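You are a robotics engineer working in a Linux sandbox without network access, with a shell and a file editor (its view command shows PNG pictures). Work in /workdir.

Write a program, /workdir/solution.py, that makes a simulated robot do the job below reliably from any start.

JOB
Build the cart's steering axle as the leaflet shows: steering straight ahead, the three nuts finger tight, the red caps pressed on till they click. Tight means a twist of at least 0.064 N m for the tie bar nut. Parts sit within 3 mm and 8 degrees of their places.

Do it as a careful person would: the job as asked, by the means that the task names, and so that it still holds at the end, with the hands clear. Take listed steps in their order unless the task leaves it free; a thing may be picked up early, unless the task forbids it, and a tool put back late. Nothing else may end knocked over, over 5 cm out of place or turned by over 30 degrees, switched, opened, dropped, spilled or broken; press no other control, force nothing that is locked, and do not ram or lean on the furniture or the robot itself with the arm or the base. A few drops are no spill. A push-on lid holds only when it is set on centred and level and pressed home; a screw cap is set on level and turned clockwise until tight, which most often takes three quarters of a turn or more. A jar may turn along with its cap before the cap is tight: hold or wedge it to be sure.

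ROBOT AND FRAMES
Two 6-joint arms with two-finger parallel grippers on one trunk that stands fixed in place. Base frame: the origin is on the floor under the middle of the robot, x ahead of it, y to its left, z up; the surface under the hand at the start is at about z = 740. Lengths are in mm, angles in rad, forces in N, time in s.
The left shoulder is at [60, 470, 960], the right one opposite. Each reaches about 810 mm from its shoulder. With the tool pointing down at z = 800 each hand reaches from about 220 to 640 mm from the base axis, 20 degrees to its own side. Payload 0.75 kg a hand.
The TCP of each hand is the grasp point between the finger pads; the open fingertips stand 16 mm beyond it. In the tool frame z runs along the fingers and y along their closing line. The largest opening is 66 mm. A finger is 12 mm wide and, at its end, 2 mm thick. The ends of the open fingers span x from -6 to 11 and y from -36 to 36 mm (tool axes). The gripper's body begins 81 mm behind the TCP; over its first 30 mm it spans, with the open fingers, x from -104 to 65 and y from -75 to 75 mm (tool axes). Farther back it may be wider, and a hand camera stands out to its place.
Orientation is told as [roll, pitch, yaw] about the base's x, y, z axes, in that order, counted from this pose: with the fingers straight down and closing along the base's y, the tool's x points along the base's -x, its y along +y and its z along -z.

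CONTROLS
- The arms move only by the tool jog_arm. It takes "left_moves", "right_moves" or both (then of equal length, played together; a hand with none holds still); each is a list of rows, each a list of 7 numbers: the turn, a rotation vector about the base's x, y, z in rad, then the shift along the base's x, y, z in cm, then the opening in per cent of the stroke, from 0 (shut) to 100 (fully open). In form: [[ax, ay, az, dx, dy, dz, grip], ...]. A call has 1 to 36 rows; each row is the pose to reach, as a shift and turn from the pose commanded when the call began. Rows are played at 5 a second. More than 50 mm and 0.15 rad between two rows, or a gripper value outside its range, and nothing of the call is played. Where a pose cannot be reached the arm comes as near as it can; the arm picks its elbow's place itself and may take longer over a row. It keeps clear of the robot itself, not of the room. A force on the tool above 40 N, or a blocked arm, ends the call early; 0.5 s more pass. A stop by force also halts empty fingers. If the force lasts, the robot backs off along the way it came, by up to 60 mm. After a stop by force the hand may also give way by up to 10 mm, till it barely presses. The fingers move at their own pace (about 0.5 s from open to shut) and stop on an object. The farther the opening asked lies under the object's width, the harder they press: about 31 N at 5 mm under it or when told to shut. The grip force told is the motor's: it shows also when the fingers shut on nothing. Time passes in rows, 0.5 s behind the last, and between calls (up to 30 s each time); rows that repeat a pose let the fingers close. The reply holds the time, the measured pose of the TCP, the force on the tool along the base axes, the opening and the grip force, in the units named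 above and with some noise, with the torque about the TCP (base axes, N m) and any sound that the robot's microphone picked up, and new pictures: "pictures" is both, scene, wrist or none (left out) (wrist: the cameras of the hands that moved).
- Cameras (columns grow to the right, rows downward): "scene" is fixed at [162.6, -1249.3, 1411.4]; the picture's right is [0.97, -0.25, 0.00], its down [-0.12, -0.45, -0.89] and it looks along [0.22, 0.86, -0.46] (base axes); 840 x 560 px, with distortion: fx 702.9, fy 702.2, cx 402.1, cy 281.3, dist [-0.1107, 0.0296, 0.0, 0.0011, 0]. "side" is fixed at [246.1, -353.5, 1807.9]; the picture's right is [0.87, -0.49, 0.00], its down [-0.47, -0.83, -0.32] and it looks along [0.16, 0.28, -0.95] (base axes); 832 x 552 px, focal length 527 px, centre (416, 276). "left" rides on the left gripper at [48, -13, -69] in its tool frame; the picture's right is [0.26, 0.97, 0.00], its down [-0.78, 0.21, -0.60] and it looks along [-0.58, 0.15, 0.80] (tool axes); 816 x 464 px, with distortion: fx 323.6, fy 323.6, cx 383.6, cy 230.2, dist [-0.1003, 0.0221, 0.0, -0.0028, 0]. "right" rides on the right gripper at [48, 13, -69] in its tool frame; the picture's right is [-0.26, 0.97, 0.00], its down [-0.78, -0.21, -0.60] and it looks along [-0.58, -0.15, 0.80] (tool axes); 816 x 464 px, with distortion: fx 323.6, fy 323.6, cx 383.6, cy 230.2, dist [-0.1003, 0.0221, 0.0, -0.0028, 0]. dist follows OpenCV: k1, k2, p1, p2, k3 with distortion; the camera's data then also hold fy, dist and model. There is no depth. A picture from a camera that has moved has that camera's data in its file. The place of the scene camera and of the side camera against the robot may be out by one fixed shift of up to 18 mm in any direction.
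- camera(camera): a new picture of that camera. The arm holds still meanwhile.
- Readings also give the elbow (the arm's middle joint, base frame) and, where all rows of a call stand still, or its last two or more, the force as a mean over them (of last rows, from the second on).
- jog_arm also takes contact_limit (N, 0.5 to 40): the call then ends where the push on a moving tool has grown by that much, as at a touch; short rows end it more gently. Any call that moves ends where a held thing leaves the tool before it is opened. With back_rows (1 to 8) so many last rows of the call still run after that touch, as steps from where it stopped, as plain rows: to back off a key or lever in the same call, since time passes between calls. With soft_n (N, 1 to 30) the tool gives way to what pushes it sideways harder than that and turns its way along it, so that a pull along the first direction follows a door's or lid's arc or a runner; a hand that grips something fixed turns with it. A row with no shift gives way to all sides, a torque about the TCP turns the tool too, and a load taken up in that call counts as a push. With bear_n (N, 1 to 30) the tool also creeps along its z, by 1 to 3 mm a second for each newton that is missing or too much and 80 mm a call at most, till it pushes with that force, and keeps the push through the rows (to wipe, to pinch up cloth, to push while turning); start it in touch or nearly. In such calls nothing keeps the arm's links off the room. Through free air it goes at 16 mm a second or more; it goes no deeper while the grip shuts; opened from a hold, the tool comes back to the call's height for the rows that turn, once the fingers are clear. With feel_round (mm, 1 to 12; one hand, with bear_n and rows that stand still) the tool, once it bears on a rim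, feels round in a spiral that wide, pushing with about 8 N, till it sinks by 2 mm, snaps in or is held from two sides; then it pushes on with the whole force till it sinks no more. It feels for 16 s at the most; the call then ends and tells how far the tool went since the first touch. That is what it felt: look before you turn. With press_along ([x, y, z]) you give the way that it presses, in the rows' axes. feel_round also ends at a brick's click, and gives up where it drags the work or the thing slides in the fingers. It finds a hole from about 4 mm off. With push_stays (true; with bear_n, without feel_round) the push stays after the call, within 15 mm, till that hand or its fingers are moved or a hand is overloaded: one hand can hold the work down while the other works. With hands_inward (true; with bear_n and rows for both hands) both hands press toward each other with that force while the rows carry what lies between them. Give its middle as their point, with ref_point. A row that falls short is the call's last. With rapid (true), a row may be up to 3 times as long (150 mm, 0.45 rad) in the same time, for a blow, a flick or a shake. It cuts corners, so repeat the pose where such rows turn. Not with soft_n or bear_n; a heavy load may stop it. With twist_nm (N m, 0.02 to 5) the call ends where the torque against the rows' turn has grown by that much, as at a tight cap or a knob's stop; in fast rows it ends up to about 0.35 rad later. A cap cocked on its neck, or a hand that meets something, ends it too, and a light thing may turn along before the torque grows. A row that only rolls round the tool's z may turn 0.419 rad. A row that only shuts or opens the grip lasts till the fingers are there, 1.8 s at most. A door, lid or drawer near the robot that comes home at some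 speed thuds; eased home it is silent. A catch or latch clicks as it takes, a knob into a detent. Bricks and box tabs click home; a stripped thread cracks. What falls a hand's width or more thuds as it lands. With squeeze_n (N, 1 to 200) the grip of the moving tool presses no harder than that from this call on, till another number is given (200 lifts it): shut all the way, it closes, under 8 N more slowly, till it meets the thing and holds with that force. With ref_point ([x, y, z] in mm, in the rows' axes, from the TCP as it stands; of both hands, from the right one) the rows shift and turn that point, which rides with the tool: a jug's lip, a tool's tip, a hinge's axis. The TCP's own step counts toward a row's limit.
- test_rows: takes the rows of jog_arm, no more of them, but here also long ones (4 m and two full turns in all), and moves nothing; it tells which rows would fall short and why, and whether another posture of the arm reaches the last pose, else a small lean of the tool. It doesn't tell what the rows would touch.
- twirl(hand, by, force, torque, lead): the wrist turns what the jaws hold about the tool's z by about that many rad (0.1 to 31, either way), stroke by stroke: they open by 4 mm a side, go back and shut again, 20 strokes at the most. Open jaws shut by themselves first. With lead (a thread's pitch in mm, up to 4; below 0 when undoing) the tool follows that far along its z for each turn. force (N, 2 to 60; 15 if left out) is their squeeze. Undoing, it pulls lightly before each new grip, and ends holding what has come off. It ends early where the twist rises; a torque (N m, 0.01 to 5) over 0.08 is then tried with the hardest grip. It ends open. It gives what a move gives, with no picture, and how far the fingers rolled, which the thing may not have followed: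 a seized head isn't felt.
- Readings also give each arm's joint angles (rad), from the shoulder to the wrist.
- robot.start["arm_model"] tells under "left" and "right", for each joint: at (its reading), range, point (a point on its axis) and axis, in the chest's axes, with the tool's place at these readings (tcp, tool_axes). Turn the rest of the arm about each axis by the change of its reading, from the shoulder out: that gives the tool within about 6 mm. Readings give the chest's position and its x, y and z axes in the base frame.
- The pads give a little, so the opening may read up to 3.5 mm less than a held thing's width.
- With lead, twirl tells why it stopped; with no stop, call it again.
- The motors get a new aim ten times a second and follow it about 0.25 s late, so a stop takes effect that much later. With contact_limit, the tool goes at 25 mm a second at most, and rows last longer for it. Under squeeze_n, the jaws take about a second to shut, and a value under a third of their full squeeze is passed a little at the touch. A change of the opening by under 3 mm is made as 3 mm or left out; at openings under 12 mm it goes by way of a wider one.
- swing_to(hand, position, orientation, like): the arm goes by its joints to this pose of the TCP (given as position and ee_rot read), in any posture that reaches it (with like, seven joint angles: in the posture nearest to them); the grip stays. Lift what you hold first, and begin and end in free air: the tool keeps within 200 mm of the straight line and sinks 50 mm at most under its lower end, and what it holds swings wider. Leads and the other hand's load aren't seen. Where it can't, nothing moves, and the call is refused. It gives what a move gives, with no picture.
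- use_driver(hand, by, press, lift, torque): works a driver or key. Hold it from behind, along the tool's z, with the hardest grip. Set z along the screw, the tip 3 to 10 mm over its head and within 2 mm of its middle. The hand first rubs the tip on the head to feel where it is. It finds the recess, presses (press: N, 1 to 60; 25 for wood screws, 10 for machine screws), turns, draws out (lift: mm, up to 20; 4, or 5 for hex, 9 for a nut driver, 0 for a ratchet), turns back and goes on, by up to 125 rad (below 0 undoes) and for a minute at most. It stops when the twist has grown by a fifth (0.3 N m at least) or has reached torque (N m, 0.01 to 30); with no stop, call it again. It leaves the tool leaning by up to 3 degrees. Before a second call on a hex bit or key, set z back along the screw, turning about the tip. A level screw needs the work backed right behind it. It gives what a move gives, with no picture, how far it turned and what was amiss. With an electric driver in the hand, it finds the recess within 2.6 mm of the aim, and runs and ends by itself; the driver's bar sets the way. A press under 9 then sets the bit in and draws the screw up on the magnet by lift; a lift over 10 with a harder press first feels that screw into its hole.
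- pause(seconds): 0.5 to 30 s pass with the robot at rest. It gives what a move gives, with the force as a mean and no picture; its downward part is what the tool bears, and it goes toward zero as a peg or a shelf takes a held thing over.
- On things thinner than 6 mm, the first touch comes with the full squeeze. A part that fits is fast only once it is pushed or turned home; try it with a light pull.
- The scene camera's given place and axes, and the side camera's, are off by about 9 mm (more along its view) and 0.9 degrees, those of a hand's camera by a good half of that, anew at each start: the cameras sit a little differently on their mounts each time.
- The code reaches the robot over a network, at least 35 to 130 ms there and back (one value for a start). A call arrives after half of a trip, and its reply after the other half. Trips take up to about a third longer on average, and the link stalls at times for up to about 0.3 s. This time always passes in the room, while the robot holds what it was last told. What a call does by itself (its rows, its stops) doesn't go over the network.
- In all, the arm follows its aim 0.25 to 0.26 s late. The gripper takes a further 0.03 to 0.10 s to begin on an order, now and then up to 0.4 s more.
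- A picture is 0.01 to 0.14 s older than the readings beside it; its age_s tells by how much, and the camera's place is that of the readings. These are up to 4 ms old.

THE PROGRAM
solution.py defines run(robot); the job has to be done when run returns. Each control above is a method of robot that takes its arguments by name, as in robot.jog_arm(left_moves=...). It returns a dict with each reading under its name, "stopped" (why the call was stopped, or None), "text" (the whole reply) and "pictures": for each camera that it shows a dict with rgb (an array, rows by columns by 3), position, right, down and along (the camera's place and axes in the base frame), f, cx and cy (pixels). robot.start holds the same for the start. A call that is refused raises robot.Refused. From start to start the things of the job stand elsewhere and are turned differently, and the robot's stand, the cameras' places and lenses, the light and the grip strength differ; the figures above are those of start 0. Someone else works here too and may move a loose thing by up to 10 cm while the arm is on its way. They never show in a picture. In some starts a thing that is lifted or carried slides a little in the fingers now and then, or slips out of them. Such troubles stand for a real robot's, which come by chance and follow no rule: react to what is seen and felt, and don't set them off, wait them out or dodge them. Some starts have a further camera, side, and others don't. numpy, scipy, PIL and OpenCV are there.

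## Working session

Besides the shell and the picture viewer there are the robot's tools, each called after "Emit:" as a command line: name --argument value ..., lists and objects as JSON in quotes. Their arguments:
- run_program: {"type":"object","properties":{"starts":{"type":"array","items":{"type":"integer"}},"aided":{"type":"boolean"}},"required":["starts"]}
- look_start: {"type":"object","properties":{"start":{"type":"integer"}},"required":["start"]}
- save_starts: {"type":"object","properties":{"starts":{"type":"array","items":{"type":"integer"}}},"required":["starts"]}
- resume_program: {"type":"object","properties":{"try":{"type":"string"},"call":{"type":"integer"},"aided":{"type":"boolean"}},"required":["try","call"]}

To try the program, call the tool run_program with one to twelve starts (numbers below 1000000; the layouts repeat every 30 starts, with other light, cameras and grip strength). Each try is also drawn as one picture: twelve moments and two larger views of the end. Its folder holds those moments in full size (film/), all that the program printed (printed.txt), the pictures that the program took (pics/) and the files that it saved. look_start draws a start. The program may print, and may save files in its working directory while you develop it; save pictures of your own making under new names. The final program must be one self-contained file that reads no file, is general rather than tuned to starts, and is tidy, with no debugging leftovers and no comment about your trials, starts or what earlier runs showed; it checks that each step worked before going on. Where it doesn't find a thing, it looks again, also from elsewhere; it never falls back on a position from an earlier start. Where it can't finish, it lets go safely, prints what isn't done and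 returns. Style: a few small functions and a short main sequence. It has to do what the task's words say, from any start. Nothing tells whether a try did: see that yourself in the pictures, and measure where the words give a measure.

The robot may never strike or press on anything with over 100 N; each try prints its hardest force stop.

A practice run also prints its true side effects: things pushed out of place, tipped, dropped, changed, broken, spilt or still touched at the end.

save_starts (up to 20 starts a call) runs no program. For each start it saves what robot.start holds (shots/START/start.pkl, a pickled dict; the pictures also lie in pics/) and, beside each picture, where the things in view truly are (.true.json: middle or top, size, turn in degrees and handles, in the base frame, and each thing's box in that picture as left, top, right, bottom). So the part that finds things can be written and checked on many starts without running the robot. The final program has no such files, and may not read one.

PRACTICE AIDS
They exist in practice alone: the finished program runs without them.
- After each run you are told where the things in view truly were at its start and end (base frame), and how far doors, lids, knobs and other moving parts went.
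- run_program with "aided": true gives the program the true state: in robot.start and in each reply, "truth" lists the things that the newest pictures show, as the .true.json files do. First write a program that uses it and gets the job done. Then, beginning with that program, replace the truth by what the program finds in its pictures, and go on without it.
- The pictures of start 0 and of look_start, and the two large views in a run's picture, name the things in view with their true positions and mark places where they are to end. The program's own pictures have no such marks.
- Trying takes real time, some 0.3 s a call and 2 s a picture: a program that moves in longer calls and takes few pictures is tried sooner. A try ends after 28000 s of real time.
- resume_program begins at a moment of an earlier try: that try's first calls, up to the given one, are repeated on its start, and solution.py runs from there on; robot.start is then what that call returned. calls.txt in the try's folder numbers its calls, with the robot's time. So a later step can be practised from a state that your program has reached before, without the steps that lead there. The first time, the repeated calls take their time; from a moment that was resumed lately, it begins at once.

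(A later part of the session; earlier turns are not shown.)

```bash
cd /workdir && ls && ls src && wc -l src/*
```

```text
bak
pics
runs
shots
solution.py
src
start0
tools
v
a_geometry.py
b_models.py
c_view.py
d_arm.py
e_calibration.py
f_finding.py
g_moving.py
h_planning.py
i_actions.py
j_fastening.py
k_main.py
   173 src/a_geometry.py
   194 src/b_models.py
   155 src/c_view.py
   214 src/d_arm.py
    49 src/e_calibration.py
   433 src/f_finding.py
    88 src/g_moving.py
   222 src/h_planning.py
   443 src/i_actions.py
   176 src/j_fastening.py
   138 src/k_main.py
  2285 total
```

```bash
cd /workdir && cat src/k_main.py && diff -r src bak/src_032; cat tools/build.py; cat tools/rk.py
```

```text
# ---------------------------------------------------------------- the leaflet's steps

def insist(bench, step, *arguments):
    """Repeats a step till it goes through without trouble, each time in other ways than those that failed."""
    for attempt in range(12):
        for arm in bench.arms:
            arm.aims, arm.shunned = [], arm.shunned + arm.aims if attempt else []
        try:
            return step(bench, *arguments)
        except Trouble as trouble:
            reason = str(trouble)
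            print(f'Trying again, as {reason}.')
    raise Stuck(reason)


def survey(bench):
    for arm in bench.arms:
        insist(bench, calibrate, arm)
    bench.find_leaflet()
    for kind in bench.missing():
        take_stock(bench, kind, bench.views, [])
    event('survey', bench.views)  # dev
    for kind in bench.missing():
        insist(bench, seek, kind)
    bench.views = []


def fit_collars(bench):
    for y in PINS:
        insist(bench, fit, COLLAR, Seat(bench.beam, (0, y, BEAM_TOP), 50))


def clear_way(bench):
    """Moves aside the drawbar pin, which the links could knock over, and small parts that no swing of them would uncover."""
    recover(bench)
    if DRAWBAR_PIN in bench.missing():
        seek(bench, DRAWBAR_PIN)
    for part in bench.loose(CAP) + bench.loose(SPACER) + bench.loose(NUT) + bench.loose(DRAWBAR_PIN):
        if part.kind is DRAWBAR_PIN or min(norm(part.middle[:2] - (0, y)) for y in PINS) < 55:
            move_aside(bench, part)


def fit_links(bench):
    insist(bench, clear_way)
    for kind, y in ((YOKE, PINS[1]), (RIGHT_KNUCKLE, PINS[0]), (LEFT_KNUCKLE, PINS[2])):
        insist(bench, fit, kind, Seat(bench.beam, (0, y, BEAM_TOP + 8), 42))


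def fit_caps(bench):
    for y in PINS:
        insist(bench, fit_cap, Seat(bench.beam, (0, y, BEAM_TOP + 40), 10))


def fit_spacers(bench):
    for link in links(bench):
        insist(bench, fit_on_stud, SPACER, Seat(link, (LEVER, 0, PLATE), STUD_TOP - PLATE))


def take_bar_off(bench, seat):
    """Takes the tie bar back to its rests if it lies amiss on the axle. If it has gone missing, the middle stud tells whether it does."""
    if TIE_BAR in bench.missing() and passes_bar(bench, seat.host):
        bench.parts.append(Part(TIE_BAR, seat.pose))
    for bar in bench.loose(TIE_BAR):
        if bar.middle[2] > BEAM_TOP:
            for link in links(bench):
                observe(bench, link)
            rest = min((Seat(bench.beam, place, HOVER) for place in BAR_RESTS), key=lambda rest: plan_carry(bench, bar, rest).cost)
            pick_up(bench, bar, approach(bench, bar, rest))
            recover(bench)


def tie_links(bench, seat):
    """Sets the links parallel and fits the tie bar."""
    recover(bench, seat)
    if not bench.occupant(TIE_BAR, seat):
        take_bar_off(bench, seat)
        set_steering(bench, handy_angle(bench, seat.host), 0.012)
    bar = fit(bench, TIE_BAR, seat, slide_bar_on)
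    if not all(passes_bar(bench, link) for link in links(bench)):
        bar.seat = None
        raise Trouble('the tie bar is not on all three studs')


def fit_tie_bar(bench):
    insist(bench, tie_links, Seat(bench.of(YOKE)[0], (LEVER, 0, 14), STUD_TOP - 14))


def fit_washers(bench):
    for link in links(bench):
        insist(bench, fit_on_stud, WASHER, Seat(link, (LEVER, 0, 18), STUD_TOP - 18, 4))


def fit_nuts(bench):
    for link in links(bench)[::-1]:
        insist(bench, fit_nut, Seat(link, (LEVER, 0, NUT_START), STUD_TOP - NUT_START))


def fit_drawbar_pin(bench):
    insist(bench, set_steering, 0, 0.05)
    insist(bench, fit, DRAWBAR_PIN, Seat(bench.of(YOKE)[0], (-78, 0, PLATE - 30), 30))


def set_straight(bench):
    insist(bench, set_steering, 0, 0.018)


STEPS = [(survey, 'finding the parts'), (fit_collars, 'the thrust collars'), (fit_links, 'the yoke and the knuckles'),
         (fit_caps, 'the red caps'), (fit_spacers, 'the spacers'), (fit_tie_bar, 'the tie bar'), (fit_washers, 'the washers'),
         (fit_nuts, 'the nuts'), (fit_drawbar_pin, 'the drawbar pin'), (set_straight, 'steering straight ahead')]


def withdraw(bench, refused):
    """Lays down what the hands hold and takes them clear."""
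    with contextlib.suppress(Stuck, refused):
        insist(bench, recover)
    for arm in bench.arms:
        with contextlib.suppress(Stuck, refused):
            insist(bench, park, arm)


def run(robot):
    bench = Bench([Arm(robot, 'right'), Arm(robot, 'left')]) if not STATE else resumed(robot)  # dev
    bench = Bench([Arm(robot, 'right'), Arm(robot, 'left')])  # final
    for rank, (step, _) in enumerate(STEPS):
        if rank < getattr(bench, 'rank', 0): continue  # dev
        bench.rank = rank  # dev
        try:
            step(bench)
        except Exception as reason:
            _tb.print_exc()  # dev
            print(f'Stopped, as {reason}. Not done: {", ".join(words for _, words in STEPS[rank:])}.')
            break
    else:
        print('The steering axle is built.')
    withdraw(bench, robot.Refused)
    mark(bench, 'end')  # dev
diff -r src/k_main.py bak/src_032/k_main.py
61,73d60
< def take_bar_off(bench, seat):
<     """Takes the tie bar back to its rests if it lies amiss on the axle. If it has gone missing, the middle stud tells whether it does."""
<     if TIE_BAR in bench.missing() and passes_bar(bench, seat.host):
<         bench.parts.append(Part(TIE_BAR, seat.pose))
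<     for bar in bench.loose(TIE_BAR):
<         if bar.middle[2] > BEAM_TOP:
<             for link in links(bench):
<                 observe(bench, link)
<             rest = min((Seat(bench.beam, place, HOVER) for place in BAR_RESTS), key=lambda rest: plan_carry(bench, bar, rest).cost)
<             pick_up(bench, bar, approach(bench, bar, rest))
<             recover(bench)
< 
< 
75c62
<     """Sets the links parallel and fits the tie bar."""
---
>     """Sets the links parallel and fits the tie bar. If it lies amiss on the axle, it first goes back to its rests."""
78c65,71
<         take_bar_off(bench, seat)
---
>         for bar in bench.loose(TIE_BAR):
>             if bar.middle[2] > BEAM_TOP:
>                 for link in links(bench):
>                     observe(bench, link)
>                 rest = min((Seat(bench.beam, place, HOVER) for place in BAR_RESTS), key=lambda rest: plan_carry(bench, bar, rest).cost)
>                 pick_up(bench, bar, approach(bench, bar, rest))
>                 recover(bench)
"""usage: build.py [limit_s] [extra.py] [state_file] | build.py final"""
import sys,glob,re,base64,zlib
src=''.join(open(f).read() for f in sorted(glob.glob('/workdir/src/*.py')))
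a=sys.argv[1:]
if a[:1]==['final']:
    src='\n'.join(l.replace('  # final','') for l in src.split('\n') if not l.rstrip().endswith('# dev'))
else:
    src='\n'.join(l for l in src.split('\n') if not l.rstrip().endswith('# final'))
    for f in a[1:]:
        if f.endswith('.py'): src+='\n'+open(f).read()
    st=[f for f in a if f.endswith('.pkl')]
    call=int(re.search(r'state_(\d+)',st[0]).group(1)) if st else 0
    src+=open('/workdir/tools/hooks.py').read().replace('CALL0',str(call))
    src+='STATE = %r\n'%(base64.b64encode(zlib.compress(open(st[0],'rb').read())) if st else None)
    src+=open('/workdir/tools/watchdog.txt').read().replace('LIMIT_S',a[0])
    print('resume at',call)
compile(src,'solution.py','exec');open('/workdir/solution.py','w').write(src)
Bench.misfits = property(lambda s: 0, lambda s, v: None)
def fixup(b):
    b.rank = 1
    for a in b.arms:
        a.lead = -SAG; a.centres = [0.0]; a.anchor()
```

```bash
cd /workdir && cp bak/final_032.py solution.py && cat src/a_geometry.py src/b_models.py
```

```text
"""Builds the cart's steering axle as its leaflet shows, with two arms and their hand cameras.

All places are in the jig's frame: the origin lies on the board under the middle kingpin, x points
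away from the robot, y to its left and z up. Lengths are in mm and angles in rad.
"""
import contextlib
import functools
import itertools

import cv2
import numpy as np
from scipy import ndimage
from scipy.spatial import ConvexHull
from scipy.spatial.transform import Rotation

X, Y, Z = np.eye(3)
DOWN = np.diag([-1.0, 1.0, -1.0])
norm = np.linalg.norm


class Trouble(Exception):
    """A step did not go as it should, and may be tried again."""


class Stuck(Exception):
    """The job cannot be finished."""


# ---------------------------------------------------------------- poses and solids

def unit(v):
    return v / np.maximum(norm(v, axis=-1, keepdims=True), 1e-12)


def turn(vector):
    vector = np.asarray(vector, float)
    return cv2.Rodrigues(vector)[0] if vector.ndim == 1 else Rotation.from_rotvec(vector).as_matrix()


def turn_of(rotation):
    return Rotation.from_matrix(rotation[:3, :3]).as_rotvec()


def pose(place=(0, 0, 0), rotation=np.eye(3)):
    T = np.zeros(np.broadcast_shapes(np.shape(place)[:-1], rotation.shape[:-2]) + (4, 4))
    T[..., :3, :3], T[..., :3, 3], T[..., 3, 3] = rotation, place, 1
    return T


def nudge(six):
    """The pose made of a shift and a rotation vector."""
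    return pose(six[:3], turn(six[3:]))


def inverse(T):
    return pose(-T[:3, :3].T @ T[:3, 3], T[:3, :3].T)


def carry(T, points):
    return np.asarray(points, float) @ np.swapaxes(T[..., :3, :3], -1, -2) + (T[:3, 3] if T.ndim == 2 else T[..., None, :3, 3])


def shifted(T, by):
    return pose(T[..., :3, 3] + by, T[..., :3, :3])


def yaw_of(T):
    return np.arctan2(T[1, 0] - T[0, 1], T[0, 0] + T[1, 1])


def angle_between(a, b):
    return np.arccos(np.clip(unit(a) @ unit(b), -1, 1))


def righting(axis):
    """The smallest rotation that takes this axis to the vertical."""
    return turn(unit(np.cross(axis, Z) + 1e-9 * X) * angle_between(axis, Z))


class Solid:
    """A convex solid of one colour, with sample points along its edges."""

    def __init__(self, colour, corners, step=2.5):
        hull = ConvexHull(corners)
        self.colour, self.corners = colour, hull.points[hull.vertices]
        self.planes = np.unique(hull.equations.round(5), axis=0)
        self.middle = (self.corners.min(0) + self.corners.max(0)) / 2
        self.radius = norm(self.corners - self.middle, axis=1).max()
        rows = []
        for face, corner in itertools.product(range(len(hull.simplices)), range(3)):
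            other = hull.neighbors[face, corner]
            first, second = hull.equations[face, :3], hull.equations[other, :3]
            if other > face and first @ second < 0.9999:
                a, b = hull.points[np.delete(hull.simplices[face], corner)]
                count = max(1, round(norm(b - a) / step))
                rows += [[a + (b - a) * (i + 0.5) / count, unit(b - a), first, second] for i in range(count)]
        self.samples = np.array(rows).transpose(1, 0, 2)

    def surface(self, cell):
        """Patches of the faces, about a cell wide: their middles, and their normals times their areas."""
        hull, random = ConvexHull(self.corners), np.random.default_rng(0)
        a, b, c = hull.points[hull.simplices].transpose(1, 0, 2)
        areas = norm(np.cross(b - a, c - a), axis=1) / 2
        faces = random.choice(len(areas), 20000, p=areas / areas.sum())
        points = (hull.points[hull.simplices[faces]] * random.dirichlet(np.ones(3), len(faces))[..., None]).sum(1)
        normals = hull.equations[faces, :3]
        keys = np.c_[np.floor((points - self.middle) / cell), (1.3 * normals).round()]
        groups = np.unique(keys, axis=0, return_inverse=True)[1].ravel()
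        sums = np.array([np.bincount(groups, column) for column in np.c_[points, normals, np.ones(len(faces))].T]).T
        sums = sums[sums[:, 6] > 0.15 * np.median(sums[:, 6])]
        return sums[:, :3] / sums[:, 6:], sums[:, 3:6] * areas.sum() / len(faces)

    def outline(self, eye):
        """Points and tangents of the silhouette as seen from the eye."""
        points, tangents, first, second = self.samples
        a, b = ((eye - points) * first).sum(1), ((eye - points) * second).sum(1)
        edge = a * b < 0
        sign = np.sign((np.cross(points - eye, tangents) * (first + second)).sum(1))
        return points[edge], (tangents * sign[:, None])[edge]

    def depth(self, eye, rays):
        """How far each ray goes till it meets the solid."""
        far = np.full(len(rays), np.inf)
        to = self.middle - eye
        along = rays @ to
        near = np.flatnonzero((to @ to - along ** 2 < self.radius ** 2) & (along > -self.radius))
        if len(near):
            slope = rays[near] @ self.planes[:, :3].T + 1e-12
            t = -(self.planes[:, :3] @ eye + self.planes[:, 3]) / slope
            enter, leave = np.where(slope < 0, t, 0).max(1), np.where(slope > 0, t, np.inf).min(1)
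            far[near] = np.where(enter < leave, enter, np.inf)
        return far


def thinned(points, cell):
    return points[np.unique((points / cell).round(), axis=0, return_index=True)[1]]


def circle(x, y, radius, sides=32):
    angles = np.arange(sides) * 2 * np.pi / sides
    return np.c_[x + radius * np.cos(angles), y + radius * np.sin(angles)]


def rounded(x0, x1, y0, y1, radius):
    return np.vstack([circle(x, y, radius, 16) for x in (x0 + radius, x1 - radius) for y in (y0 + radius, y1 - radius)])


def plate(colour, z0, z1, *outlines, step=2.5):
    points = np.vstack(outlines)
    return Solid(colour, np.vstack([np.c_[points, np.full(len(points), z)] for z in (z0, z1)]), step)


def box(colour, x0, x1, y0, y1, z0, z1, step=2.5):
    return plate(colour, z0, z1, list(itertools.product((x0, x1), (y0, y1))), step=step)


def lathe(colour, profile, x=0, y=0, place=np.eye(4), sides=32):
    """A turned solid from its (radius, height) profile."""
    rings = [np.c_[circle(x, y, radius, sides), np.full(sides, z)] for radius, z in profile]
    return Solid(colour, carry(place, np.vstack(rings)), 1.5)


def cast(eye, rays, scene):
    """For each ray the distance to the first solid of the scene, and that solid's colour."""
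    far, colour = np.full(len(rays), np.inf), np.full(len(rays), '', 'U8')
    for solids, T in scene:
        own_eye, own_rays = (eye - T[:3, 3]) @ T[:3, :3], rays @ T[:3, :3]
        for solid in solids:
            depth = solid.depth(own_eye, own_rays)
            colour[depth < far] = solid.colour
            far = np.minimum(far, depth)
    return far, colour

# ---------------------------------------------------------------- what things look like

WOODS = {'board', 'table', 'block'}
WOOD_COLOURS = {'board': np.array([200.0, 168.0, 108.0]), 'table': np.array([165.0, 122.0, 72.0])}

# For finding edges: signals of the linear channels that fall at a thing's outline, and the backgrounds where they do.
SIGNALS = {
    'black': (lambda r, g, b: -25 * r ** 0.55, WOODS | {'stand'}),
    'board': (lambda r, g, b: 35 * g ** 0.62, {'table'}),
    'block': (lambda r, g, b: -18 * g ** 0.62, {'board'}),
    'white': (lambda r, g, b: 45 * (b + 0.02) / (r + 0.04), WOODS | {'mirror', 'rim', 'stand'}),
    'red': (lambda r, g, b: 30 * (0.8 * r - 1.3 * g), WOODS | {'black', 'mirror', 'white', 'hand'}),
    'orange': (lambda r, g, b: 30 * (0.8 * r - 1.2 * g), WOODS | {'black', 'mirror', 'hand'}),
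    'blue': (lambda r, g, b: 30 * (b - 0.7 * r), WOODS | {'black', 'brass', 'mirror', 'hand'}),
    'brass': (lambda r, g, b: -60 * (b + 0.01) / (g + 0.02), WOODS | {'black', 'blue', 'white', 'hand'}),
    'any': (lambda *channels: -30 * norm(np.gradient(np.sqrt(channels), axis=2), axis=0).cumsum(1), {'black', 'hand', 'white', 'rim'}),
}
GLOSSY = ['white', 'rim', 'hole']

# For finding things: margins that are over 0 on a colour, and over 1 where it is plain.
TESTS = {
    'black': lambda r, g, b: np.min([((62 + 6 * (b - 0.8 * r)).clip(62, 120) - r) / 15, (1.6 * r + 20 - b) / 6, (b - 0.48 * r + 3) / 3], 0),
    'white': lambda r, g, b: np.minimum((b - 0.655 * r) / (0.05 * r + 1), np.minimum(r - 62, 1.15 * r - b) / 12),
    'rim': lambda r, g, b: TESTS['white'](r, g, b),
    'red': lambda r, g, b: np.minimum((0.68 * r - 14 - g) / 6, (0.18 * r + 1 - g + b) / (0.04 * r + 1)),
    'orange': lambda r, g, b: np.minimum((0.6 * r - 6 - g) / 8, (g - b - 0.2 * r) / (0.04 * r + 1)),
    'blue': lambda r, g, b: np.minimum(b - 1.05 * r - 12, b - g - 10) / 6,
    'brass': lambda r, g, b: np.minimum((0.5 * g - 2 - b) / (0.05 * g + 1), (g - 0.56 * r) / 4),
    'wood': lambda r, g, b: np.minimum((0.655 * r - b) / (0.05 * r + 1), (r - 45) / 15),
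}

WOOD_HUES = {'white': (1, 0.84, 0.56), 'rim': (1, 0.84, 0.56), 'brass': (1, 0.84, 0.51), 'red': (1, 0.8, 0.5), 'orange': (1, 0.8, 0.5)}
LOOKALIKES = {'white': GLOSSY, 'rim': GLOSSY, 'brass': [*GLOSSY, 'black', 'block', 'stand'], 'orange': ['block', 'stand']}

TABLE_EDGE, TABLE_TOP, BEAM_TOP, PIN_TOP = -190.0, -12.0, 24.7, 74.7
BOARD_X, BOARD_Y = (-134.4, 184.0), (-419.0, 419.0)
PINS, LEVER, PLATE, STUD_TOP, HUB_TOP, HOLE = (-140.0, 0.0, 140.0), 80.0, 4.0, 30.3, 32.0, 4.9
PEGS, BAR_RESTS = [(-43.4, y, 9.0) for y in (-232, -284, -336)], np.array([(153.0, 0, 14), (143, -40, 14), (143, 40, 14)])


def both(function):
    return [solid for side in (-1, 1) for solid in function(side)]


def beam():
    section = rounded(-12.5, 12.5, 0, BEAM_TOP, 2)
    tube = Solid('black', [(x, y, z) for x, z in section for y in (-165, 165)])
    tabs = [plate('black', 0, 2.3, rounded(-45, 45, y - 14, y + 14, 4)) for y in (-85, 85)]
    pins = [lathe('mirror', [(6, BEAM_TOP), (6, PIN_TOP - 1.5), (4.6, PIN_TOP - 0.3)], 0, y) for y in PINS]
    return [tube] + tabs + pins + [lathe('white', [(4.8, PIN_TOP - 0.3), (4.8, PIN_TOP)], 0, y) for y in PINS]


def blocks(side):
    return [box('block', -23, 23, side * 165.5, side * 175.5, 0, 17.4),
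            *both(lambda end: [box('block', end * 13, end * 23, side * 110.5, side * 165.5, 0, 17.4)]),
            box('stand', 132, 173, side * 94, side * 106, 0, 14), box('stand', 44, 65, side * 315, side * 326, 0, 11)]


def finger(side):
    """A finger in the tool's frame at no opening: its tip exactly, the rest generously."""
    def frustum(colour, *faces):
        return Solid(colour, [(x, side * y, z) for xs, ys, z in faces for x in xs for y in ys], 1.0)
    bulge = [(x, side * y, z) for x, z in circle(8, -42, 19, 12) for y in (5, 30)]
    return [frustum('black', ((-1.6, 8.4), (0, 1.7), 15.8), ((-15, 15.2), (3.6, 19), -22)),
            frustum('hand', ((-14, 16), (3, 19), -17), ((-28, 22), (7, 40), -81)), Solid('hand', bulge, 10)]


JIG = [box('table', TABLE_EDGE, 480, -750, 750, -40, TABLE_TOP, 200), box('board', *BOARD_X, *BOARD_Y, TABLE_TOP, 0, 10),
       *beam(), *both(blocks), lathe('block', [(12.7, 0), (12.7, 21)], -95, -125),
       *[lathe('stand', [(6.5, 0), (6.5, 9)], x, y) for x, y, _ in PEGS]]
FINGERS = {side: finger(side) for side in (-1, 1)}
FINGER_SKIN = np.vstack([thinned(solid.samples[0], cell) for solid, cell in zip(FINGERS[1], (4, 10, 12))])
FINGERTIPS = np.array([(-1.6, 0, 15.8), (8.4, 0, 15.8)])
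BODY_SKIN = np.vstack([np.mgrid[x:65:6j, -75:75:7j, z:z + 1].reshape(3, -1).T for x, z in ((-35, -81), (-104, -100), (-104, -150))]
                      + [np.mgrid[42:58:2j, -22:22:4j, -68:-67].reshape(3, -1).T])


class Kind:
    """A kind of part. Its frame lies as it is fitted, with the origin at the lower mouth of its bore.

    A grip is the point between the pads, the closing direction, the width and a cost.
    A round part looks the same after one of its so many turns, and an even one also upside down.
    A handle is a set of grips by which the part is moved without being lifted.
    Rough grips lie off the middle, and only serve to get a round part out of a corner.
    """

    def __init__(self, name, colour, solids, grips, turns=1, even=False, rests=(0,), marks=None, handle=None):
        self.name, self.colour, self.solids, self.turns, self.even = name, colour, solids, turns, even
        self.grips, self.handle = grips, handle and Kind(name, colour, solids, handle, marks=[None])
        self.rests = [[tilt] for tilt in rests]
        self.slants = [0.4, 0.8, 1.2, 1.9, 2.3, 2.7] if turns > 1 else [0.1, 0.2, 0.35, 0.55]
        corners = np.vstack([solid.corners for solid in solids])
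        self.middle, self.height = (corners.min(0) + corners.max(0)) / 2, corners[:, 2].max()
        self.radius = norm(corners - self.middle, axis=1).max()
        self.skin = thinned(np.vstack([solid.samples[0] for solid in solids]), 3.5 if self.radius < 100 else 6)
        self.marks = marks or [self.mark(colour) for colour in TESTS if any(solid.colour == colour for solid in solids)]

    def rough(self):
        grips = [(point + aside, closing, width, cost) for point, closing, width, cost in self.grips
                 for aside in (4 * Z, -4 * Z, 4 * np.cross(closing, Z), -4 * np.cross(closing, Z))]
        grips = [(point, *rest) for point, *rest in grips if norm(point[:2]) < 5 and 0 <= point[2] < self.height + 1]
        return Kind(self.name, self.colour, self.solids, grips, self.turns, marks=[None])

    def mark(self, colour):
        """A colour with the middles and areas of the patches that show it."""
        return colour, *map(np.vstack, zip(*[self.open_surface(solid) for solid in self.solids if solid.colour == colour]))

    def open_surface(self, solid):
        """The patches of one of its solids that no other hides."""
        points, areas = solid.surface(np.clip(self.radius / 4.5 if self.radius < 120 else 8, 2, 0.6 * solid.radius))
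        others = [other for other in self.solids if other is not solid and other.colour != 'hole']
        hidden = [(points @ other.planes[:, :3].T + other.planes[:, 3] < 0.02).all(1) for other in others]
        keep = ~np.any(hidden + [np.zeros(len(points), bool)], 0)
        return (points - 0.9 * unit(areas))[keep], areas[keep] * (3 if solid.colour == 'brass' else 1)


def faced_ring(radius, height):
    """A ring of which only the faces have a colour of their own."""
    return [lathe('rim', [(radius - 0.05, 0.1), (radius - 0.05, height - 0.1)]),
            *[lathe('white', [(radius, z), (radius, z + 0.1)]) for z in (0, height - 0.1)]]


HUB = lathe('black', [(10.7, 0), (10.7, HUB_TOP)])
STUD = lathe('brass', [(4, PLATE), (4, STUD_TOP - 1.4), (2.6, STUD_TOP)], LEVER)


def plate_grips(x, width):
    return [((x, 0, 1.5), side * Y, width, 100 / abs(x) - 1.4) for side in (-1, 1)]


def edge_grips(y, width):
    """Grips across the tie bar, which holds even if the closing line slants."""
    return [((0, y, 0.5), turn(Y * slant)[:, 0] * side, width, 4 * abs(slant)) for slant in np.arange(-6, 7) * 0.07 for side in (-1, 1)]


def across(width, *heights):
    return [(Z * height, Y, width, 0.3 * rank) for rank, height in enumerate(heights)]


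def hub_grips(weight):
    """Grips on a hub, the better the more they close along the line to where its weight lies."""
    return [(Z * height, (*closing, 0), 21.6, cost + abs(closing @ (weight[1], -weight[0])) / 10)
            for closing in circle(0, 0, 1, 24) for height, cost in ((17, 0), (25, 0.7))]


def knuckle(name, side):
    outward = pose(Z * 17, turn(-X * side * np.pi / 2))
    solids = [plate('black', 0, PLATE, circle(0, 0, 11), circle(LEVER, 0, 11)), HUB, STUD,
              lathe('black', [(9, 5), (9, 16.6)], place=outward), lathe('white', [(5.9, 16.6), (5.9, 66)], place=outward)]
    return Kind(name, 'black', solids, hub_grips((18, 14 * side)), handle=plate_grips(64, 22) + plate_grips(52, 22))


def yoke():
    waist = [(x, side * y) for x, y in ((-40, 16), (-12, 23), (20, 23)) for side in (-1, 1)]
    outlines = rounded(-94, -10, -16, 16, 12.5), [*waist, *rounded(50, 92, -15.3, 15.3, 12)]
    solids = [plate('black', 0, PLATE, outline) for outline in outlines]
    return Kind('yoke', 'black', solids + [HUB, STUD], hub_grips((4, 0)), handle=plate_grips(-70, 32) + plate_grips(-50, 32))


def tie_bar():
    """Two shanks and two cheeks round the middle hole, which is lined with small wedges."""
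    cheek = [(x, end * y) for x, y in ((17.8, 2), (17, 6.5), (10.6, 30), (6, 30)) for end in (-1, 1)]
    shanks = [*rounded(-10.6, 10.6, 20, 151.2, 4), (-10.6, 6), (10.6, 6)], [*circle(0, -141, 10.6), (-10.6, -6), (10.6, -6)]
    outlines = [*shanks, cheek, np.negative(cheek)]
    wedges = [np.vstack([np.roll(circle(0, 0, radius, 8), shift, 0)[:2] for radius in (HOLE, 9.5)]) for shift in range(8)]
    solids = [plate('black', 0, PLATE, outline) for outline in outlines] + [plate('black', 0, PLATE, wedge, step=1) for wedge in wedges]
    grips, ends = edge_grips(0, 34.5) + [(0 * Z, side * X, 34.5, 1) for side in (-1, 1)], edge_grips(-128, 21) + edge_grips(128, 21)
    return Kind('tie bar', 'black', solids, grips, handle=ends)


def leaflet():
    slope = pose(Z * TABLE_TOP, turn(-Y * 1.08))
    paper = [(x, y, 0) for x in (4, 30, 70) for y in (-200, 200)] + [(4, y, 0) for y in range(-180, 181, 30)]
    around = [(-7, y, TABLE_TOP) for y in range(-200, 201, 40)] + [(x, y, TABLE_TOP) for x in (0, 8) for y in (-212, 212)]
    marks = [('white', carry(slope, paper), np.tile(slope[:3, 2], (len(paper), 1))),
             ('wood', np.array(around), np.tile(Z, (len(around), 1)))]
    sheet = carry(slope, box('paper', 0, 305, -226, 226, -3, 0, 100).corners)
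    return Kind('leaflet', 'white', [Solid('paper', np.vstack([sheet, sheet * (1, 1, 0) + (20, 0, TABLE_TOP)]), 50)], [], marks=marks)


COLLAR = Kind('thrust collar', 'white', faced_ring(12.3, 8), across(24.6, 5, 7), 24, True, (0, np.pi / 2))
WASHER = Kind('washer', 'white', faced_ring(10.3, 2) + [lathe('hole', [(4.4, z), (4.4, z + 0.1)]) for z in (-0.02, 1.92)],
              across(20, 1, 0), 24, True)
SPACER = Kind('spacer', 'blue', [lathe('blue', [(7.8, 0), (7.8, 10)])], across(15.6, 5.5, 7.5), 24, True, (0, np.pi / 2))
CAP = Kind('red cap', 'red', [lathe('red', [(11, 0), (11, 11.5), (9, 14)])], across(22, 7, 9), 24, rests=(0, np.pi / 2, np.pi))
NUT = Kind('nut', 'brass', [lathe('brass', [(7.4, 0), (7.4, 5.5)], sides=6), lathe('brass', [(6.2, 5), (6.2, 7.5), (5.5, 8)])],
           [((-2.6, 0, 4.3), Y, 13, 0), ((0, 0, 2.6), Y, 13, 1), ((0, 2.6, 4.1), X, 14.6, 3)], 6, rests=(0, np.pi / 2, np.pi))
DRAWBAR_PIN = Kind('drawbar pin', 'orange', [lathe('mirror', [(4, 0), (4, 30)]), lathe('orange', [(10, 30), (10, 42), (8.5, 44)])],
                   across(20, 36), 24, rests=(0, 1.37, np.pi))
BEAM = Kind('beam', 'black', JIG[1:], [], marks=[None])
YOKE, TIE_BAR, LEAFLET = yoke(), tie_bar(), leaflet()
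RIGHT_KNUCKLE, LEFT_KNUCKLE = knuckle('right knuckle', -1), knuckle('left knuckle', 1)
LINKS = (RIGHT_KNUCKLE, YOKE, LEFT_KNUCKLE)
```

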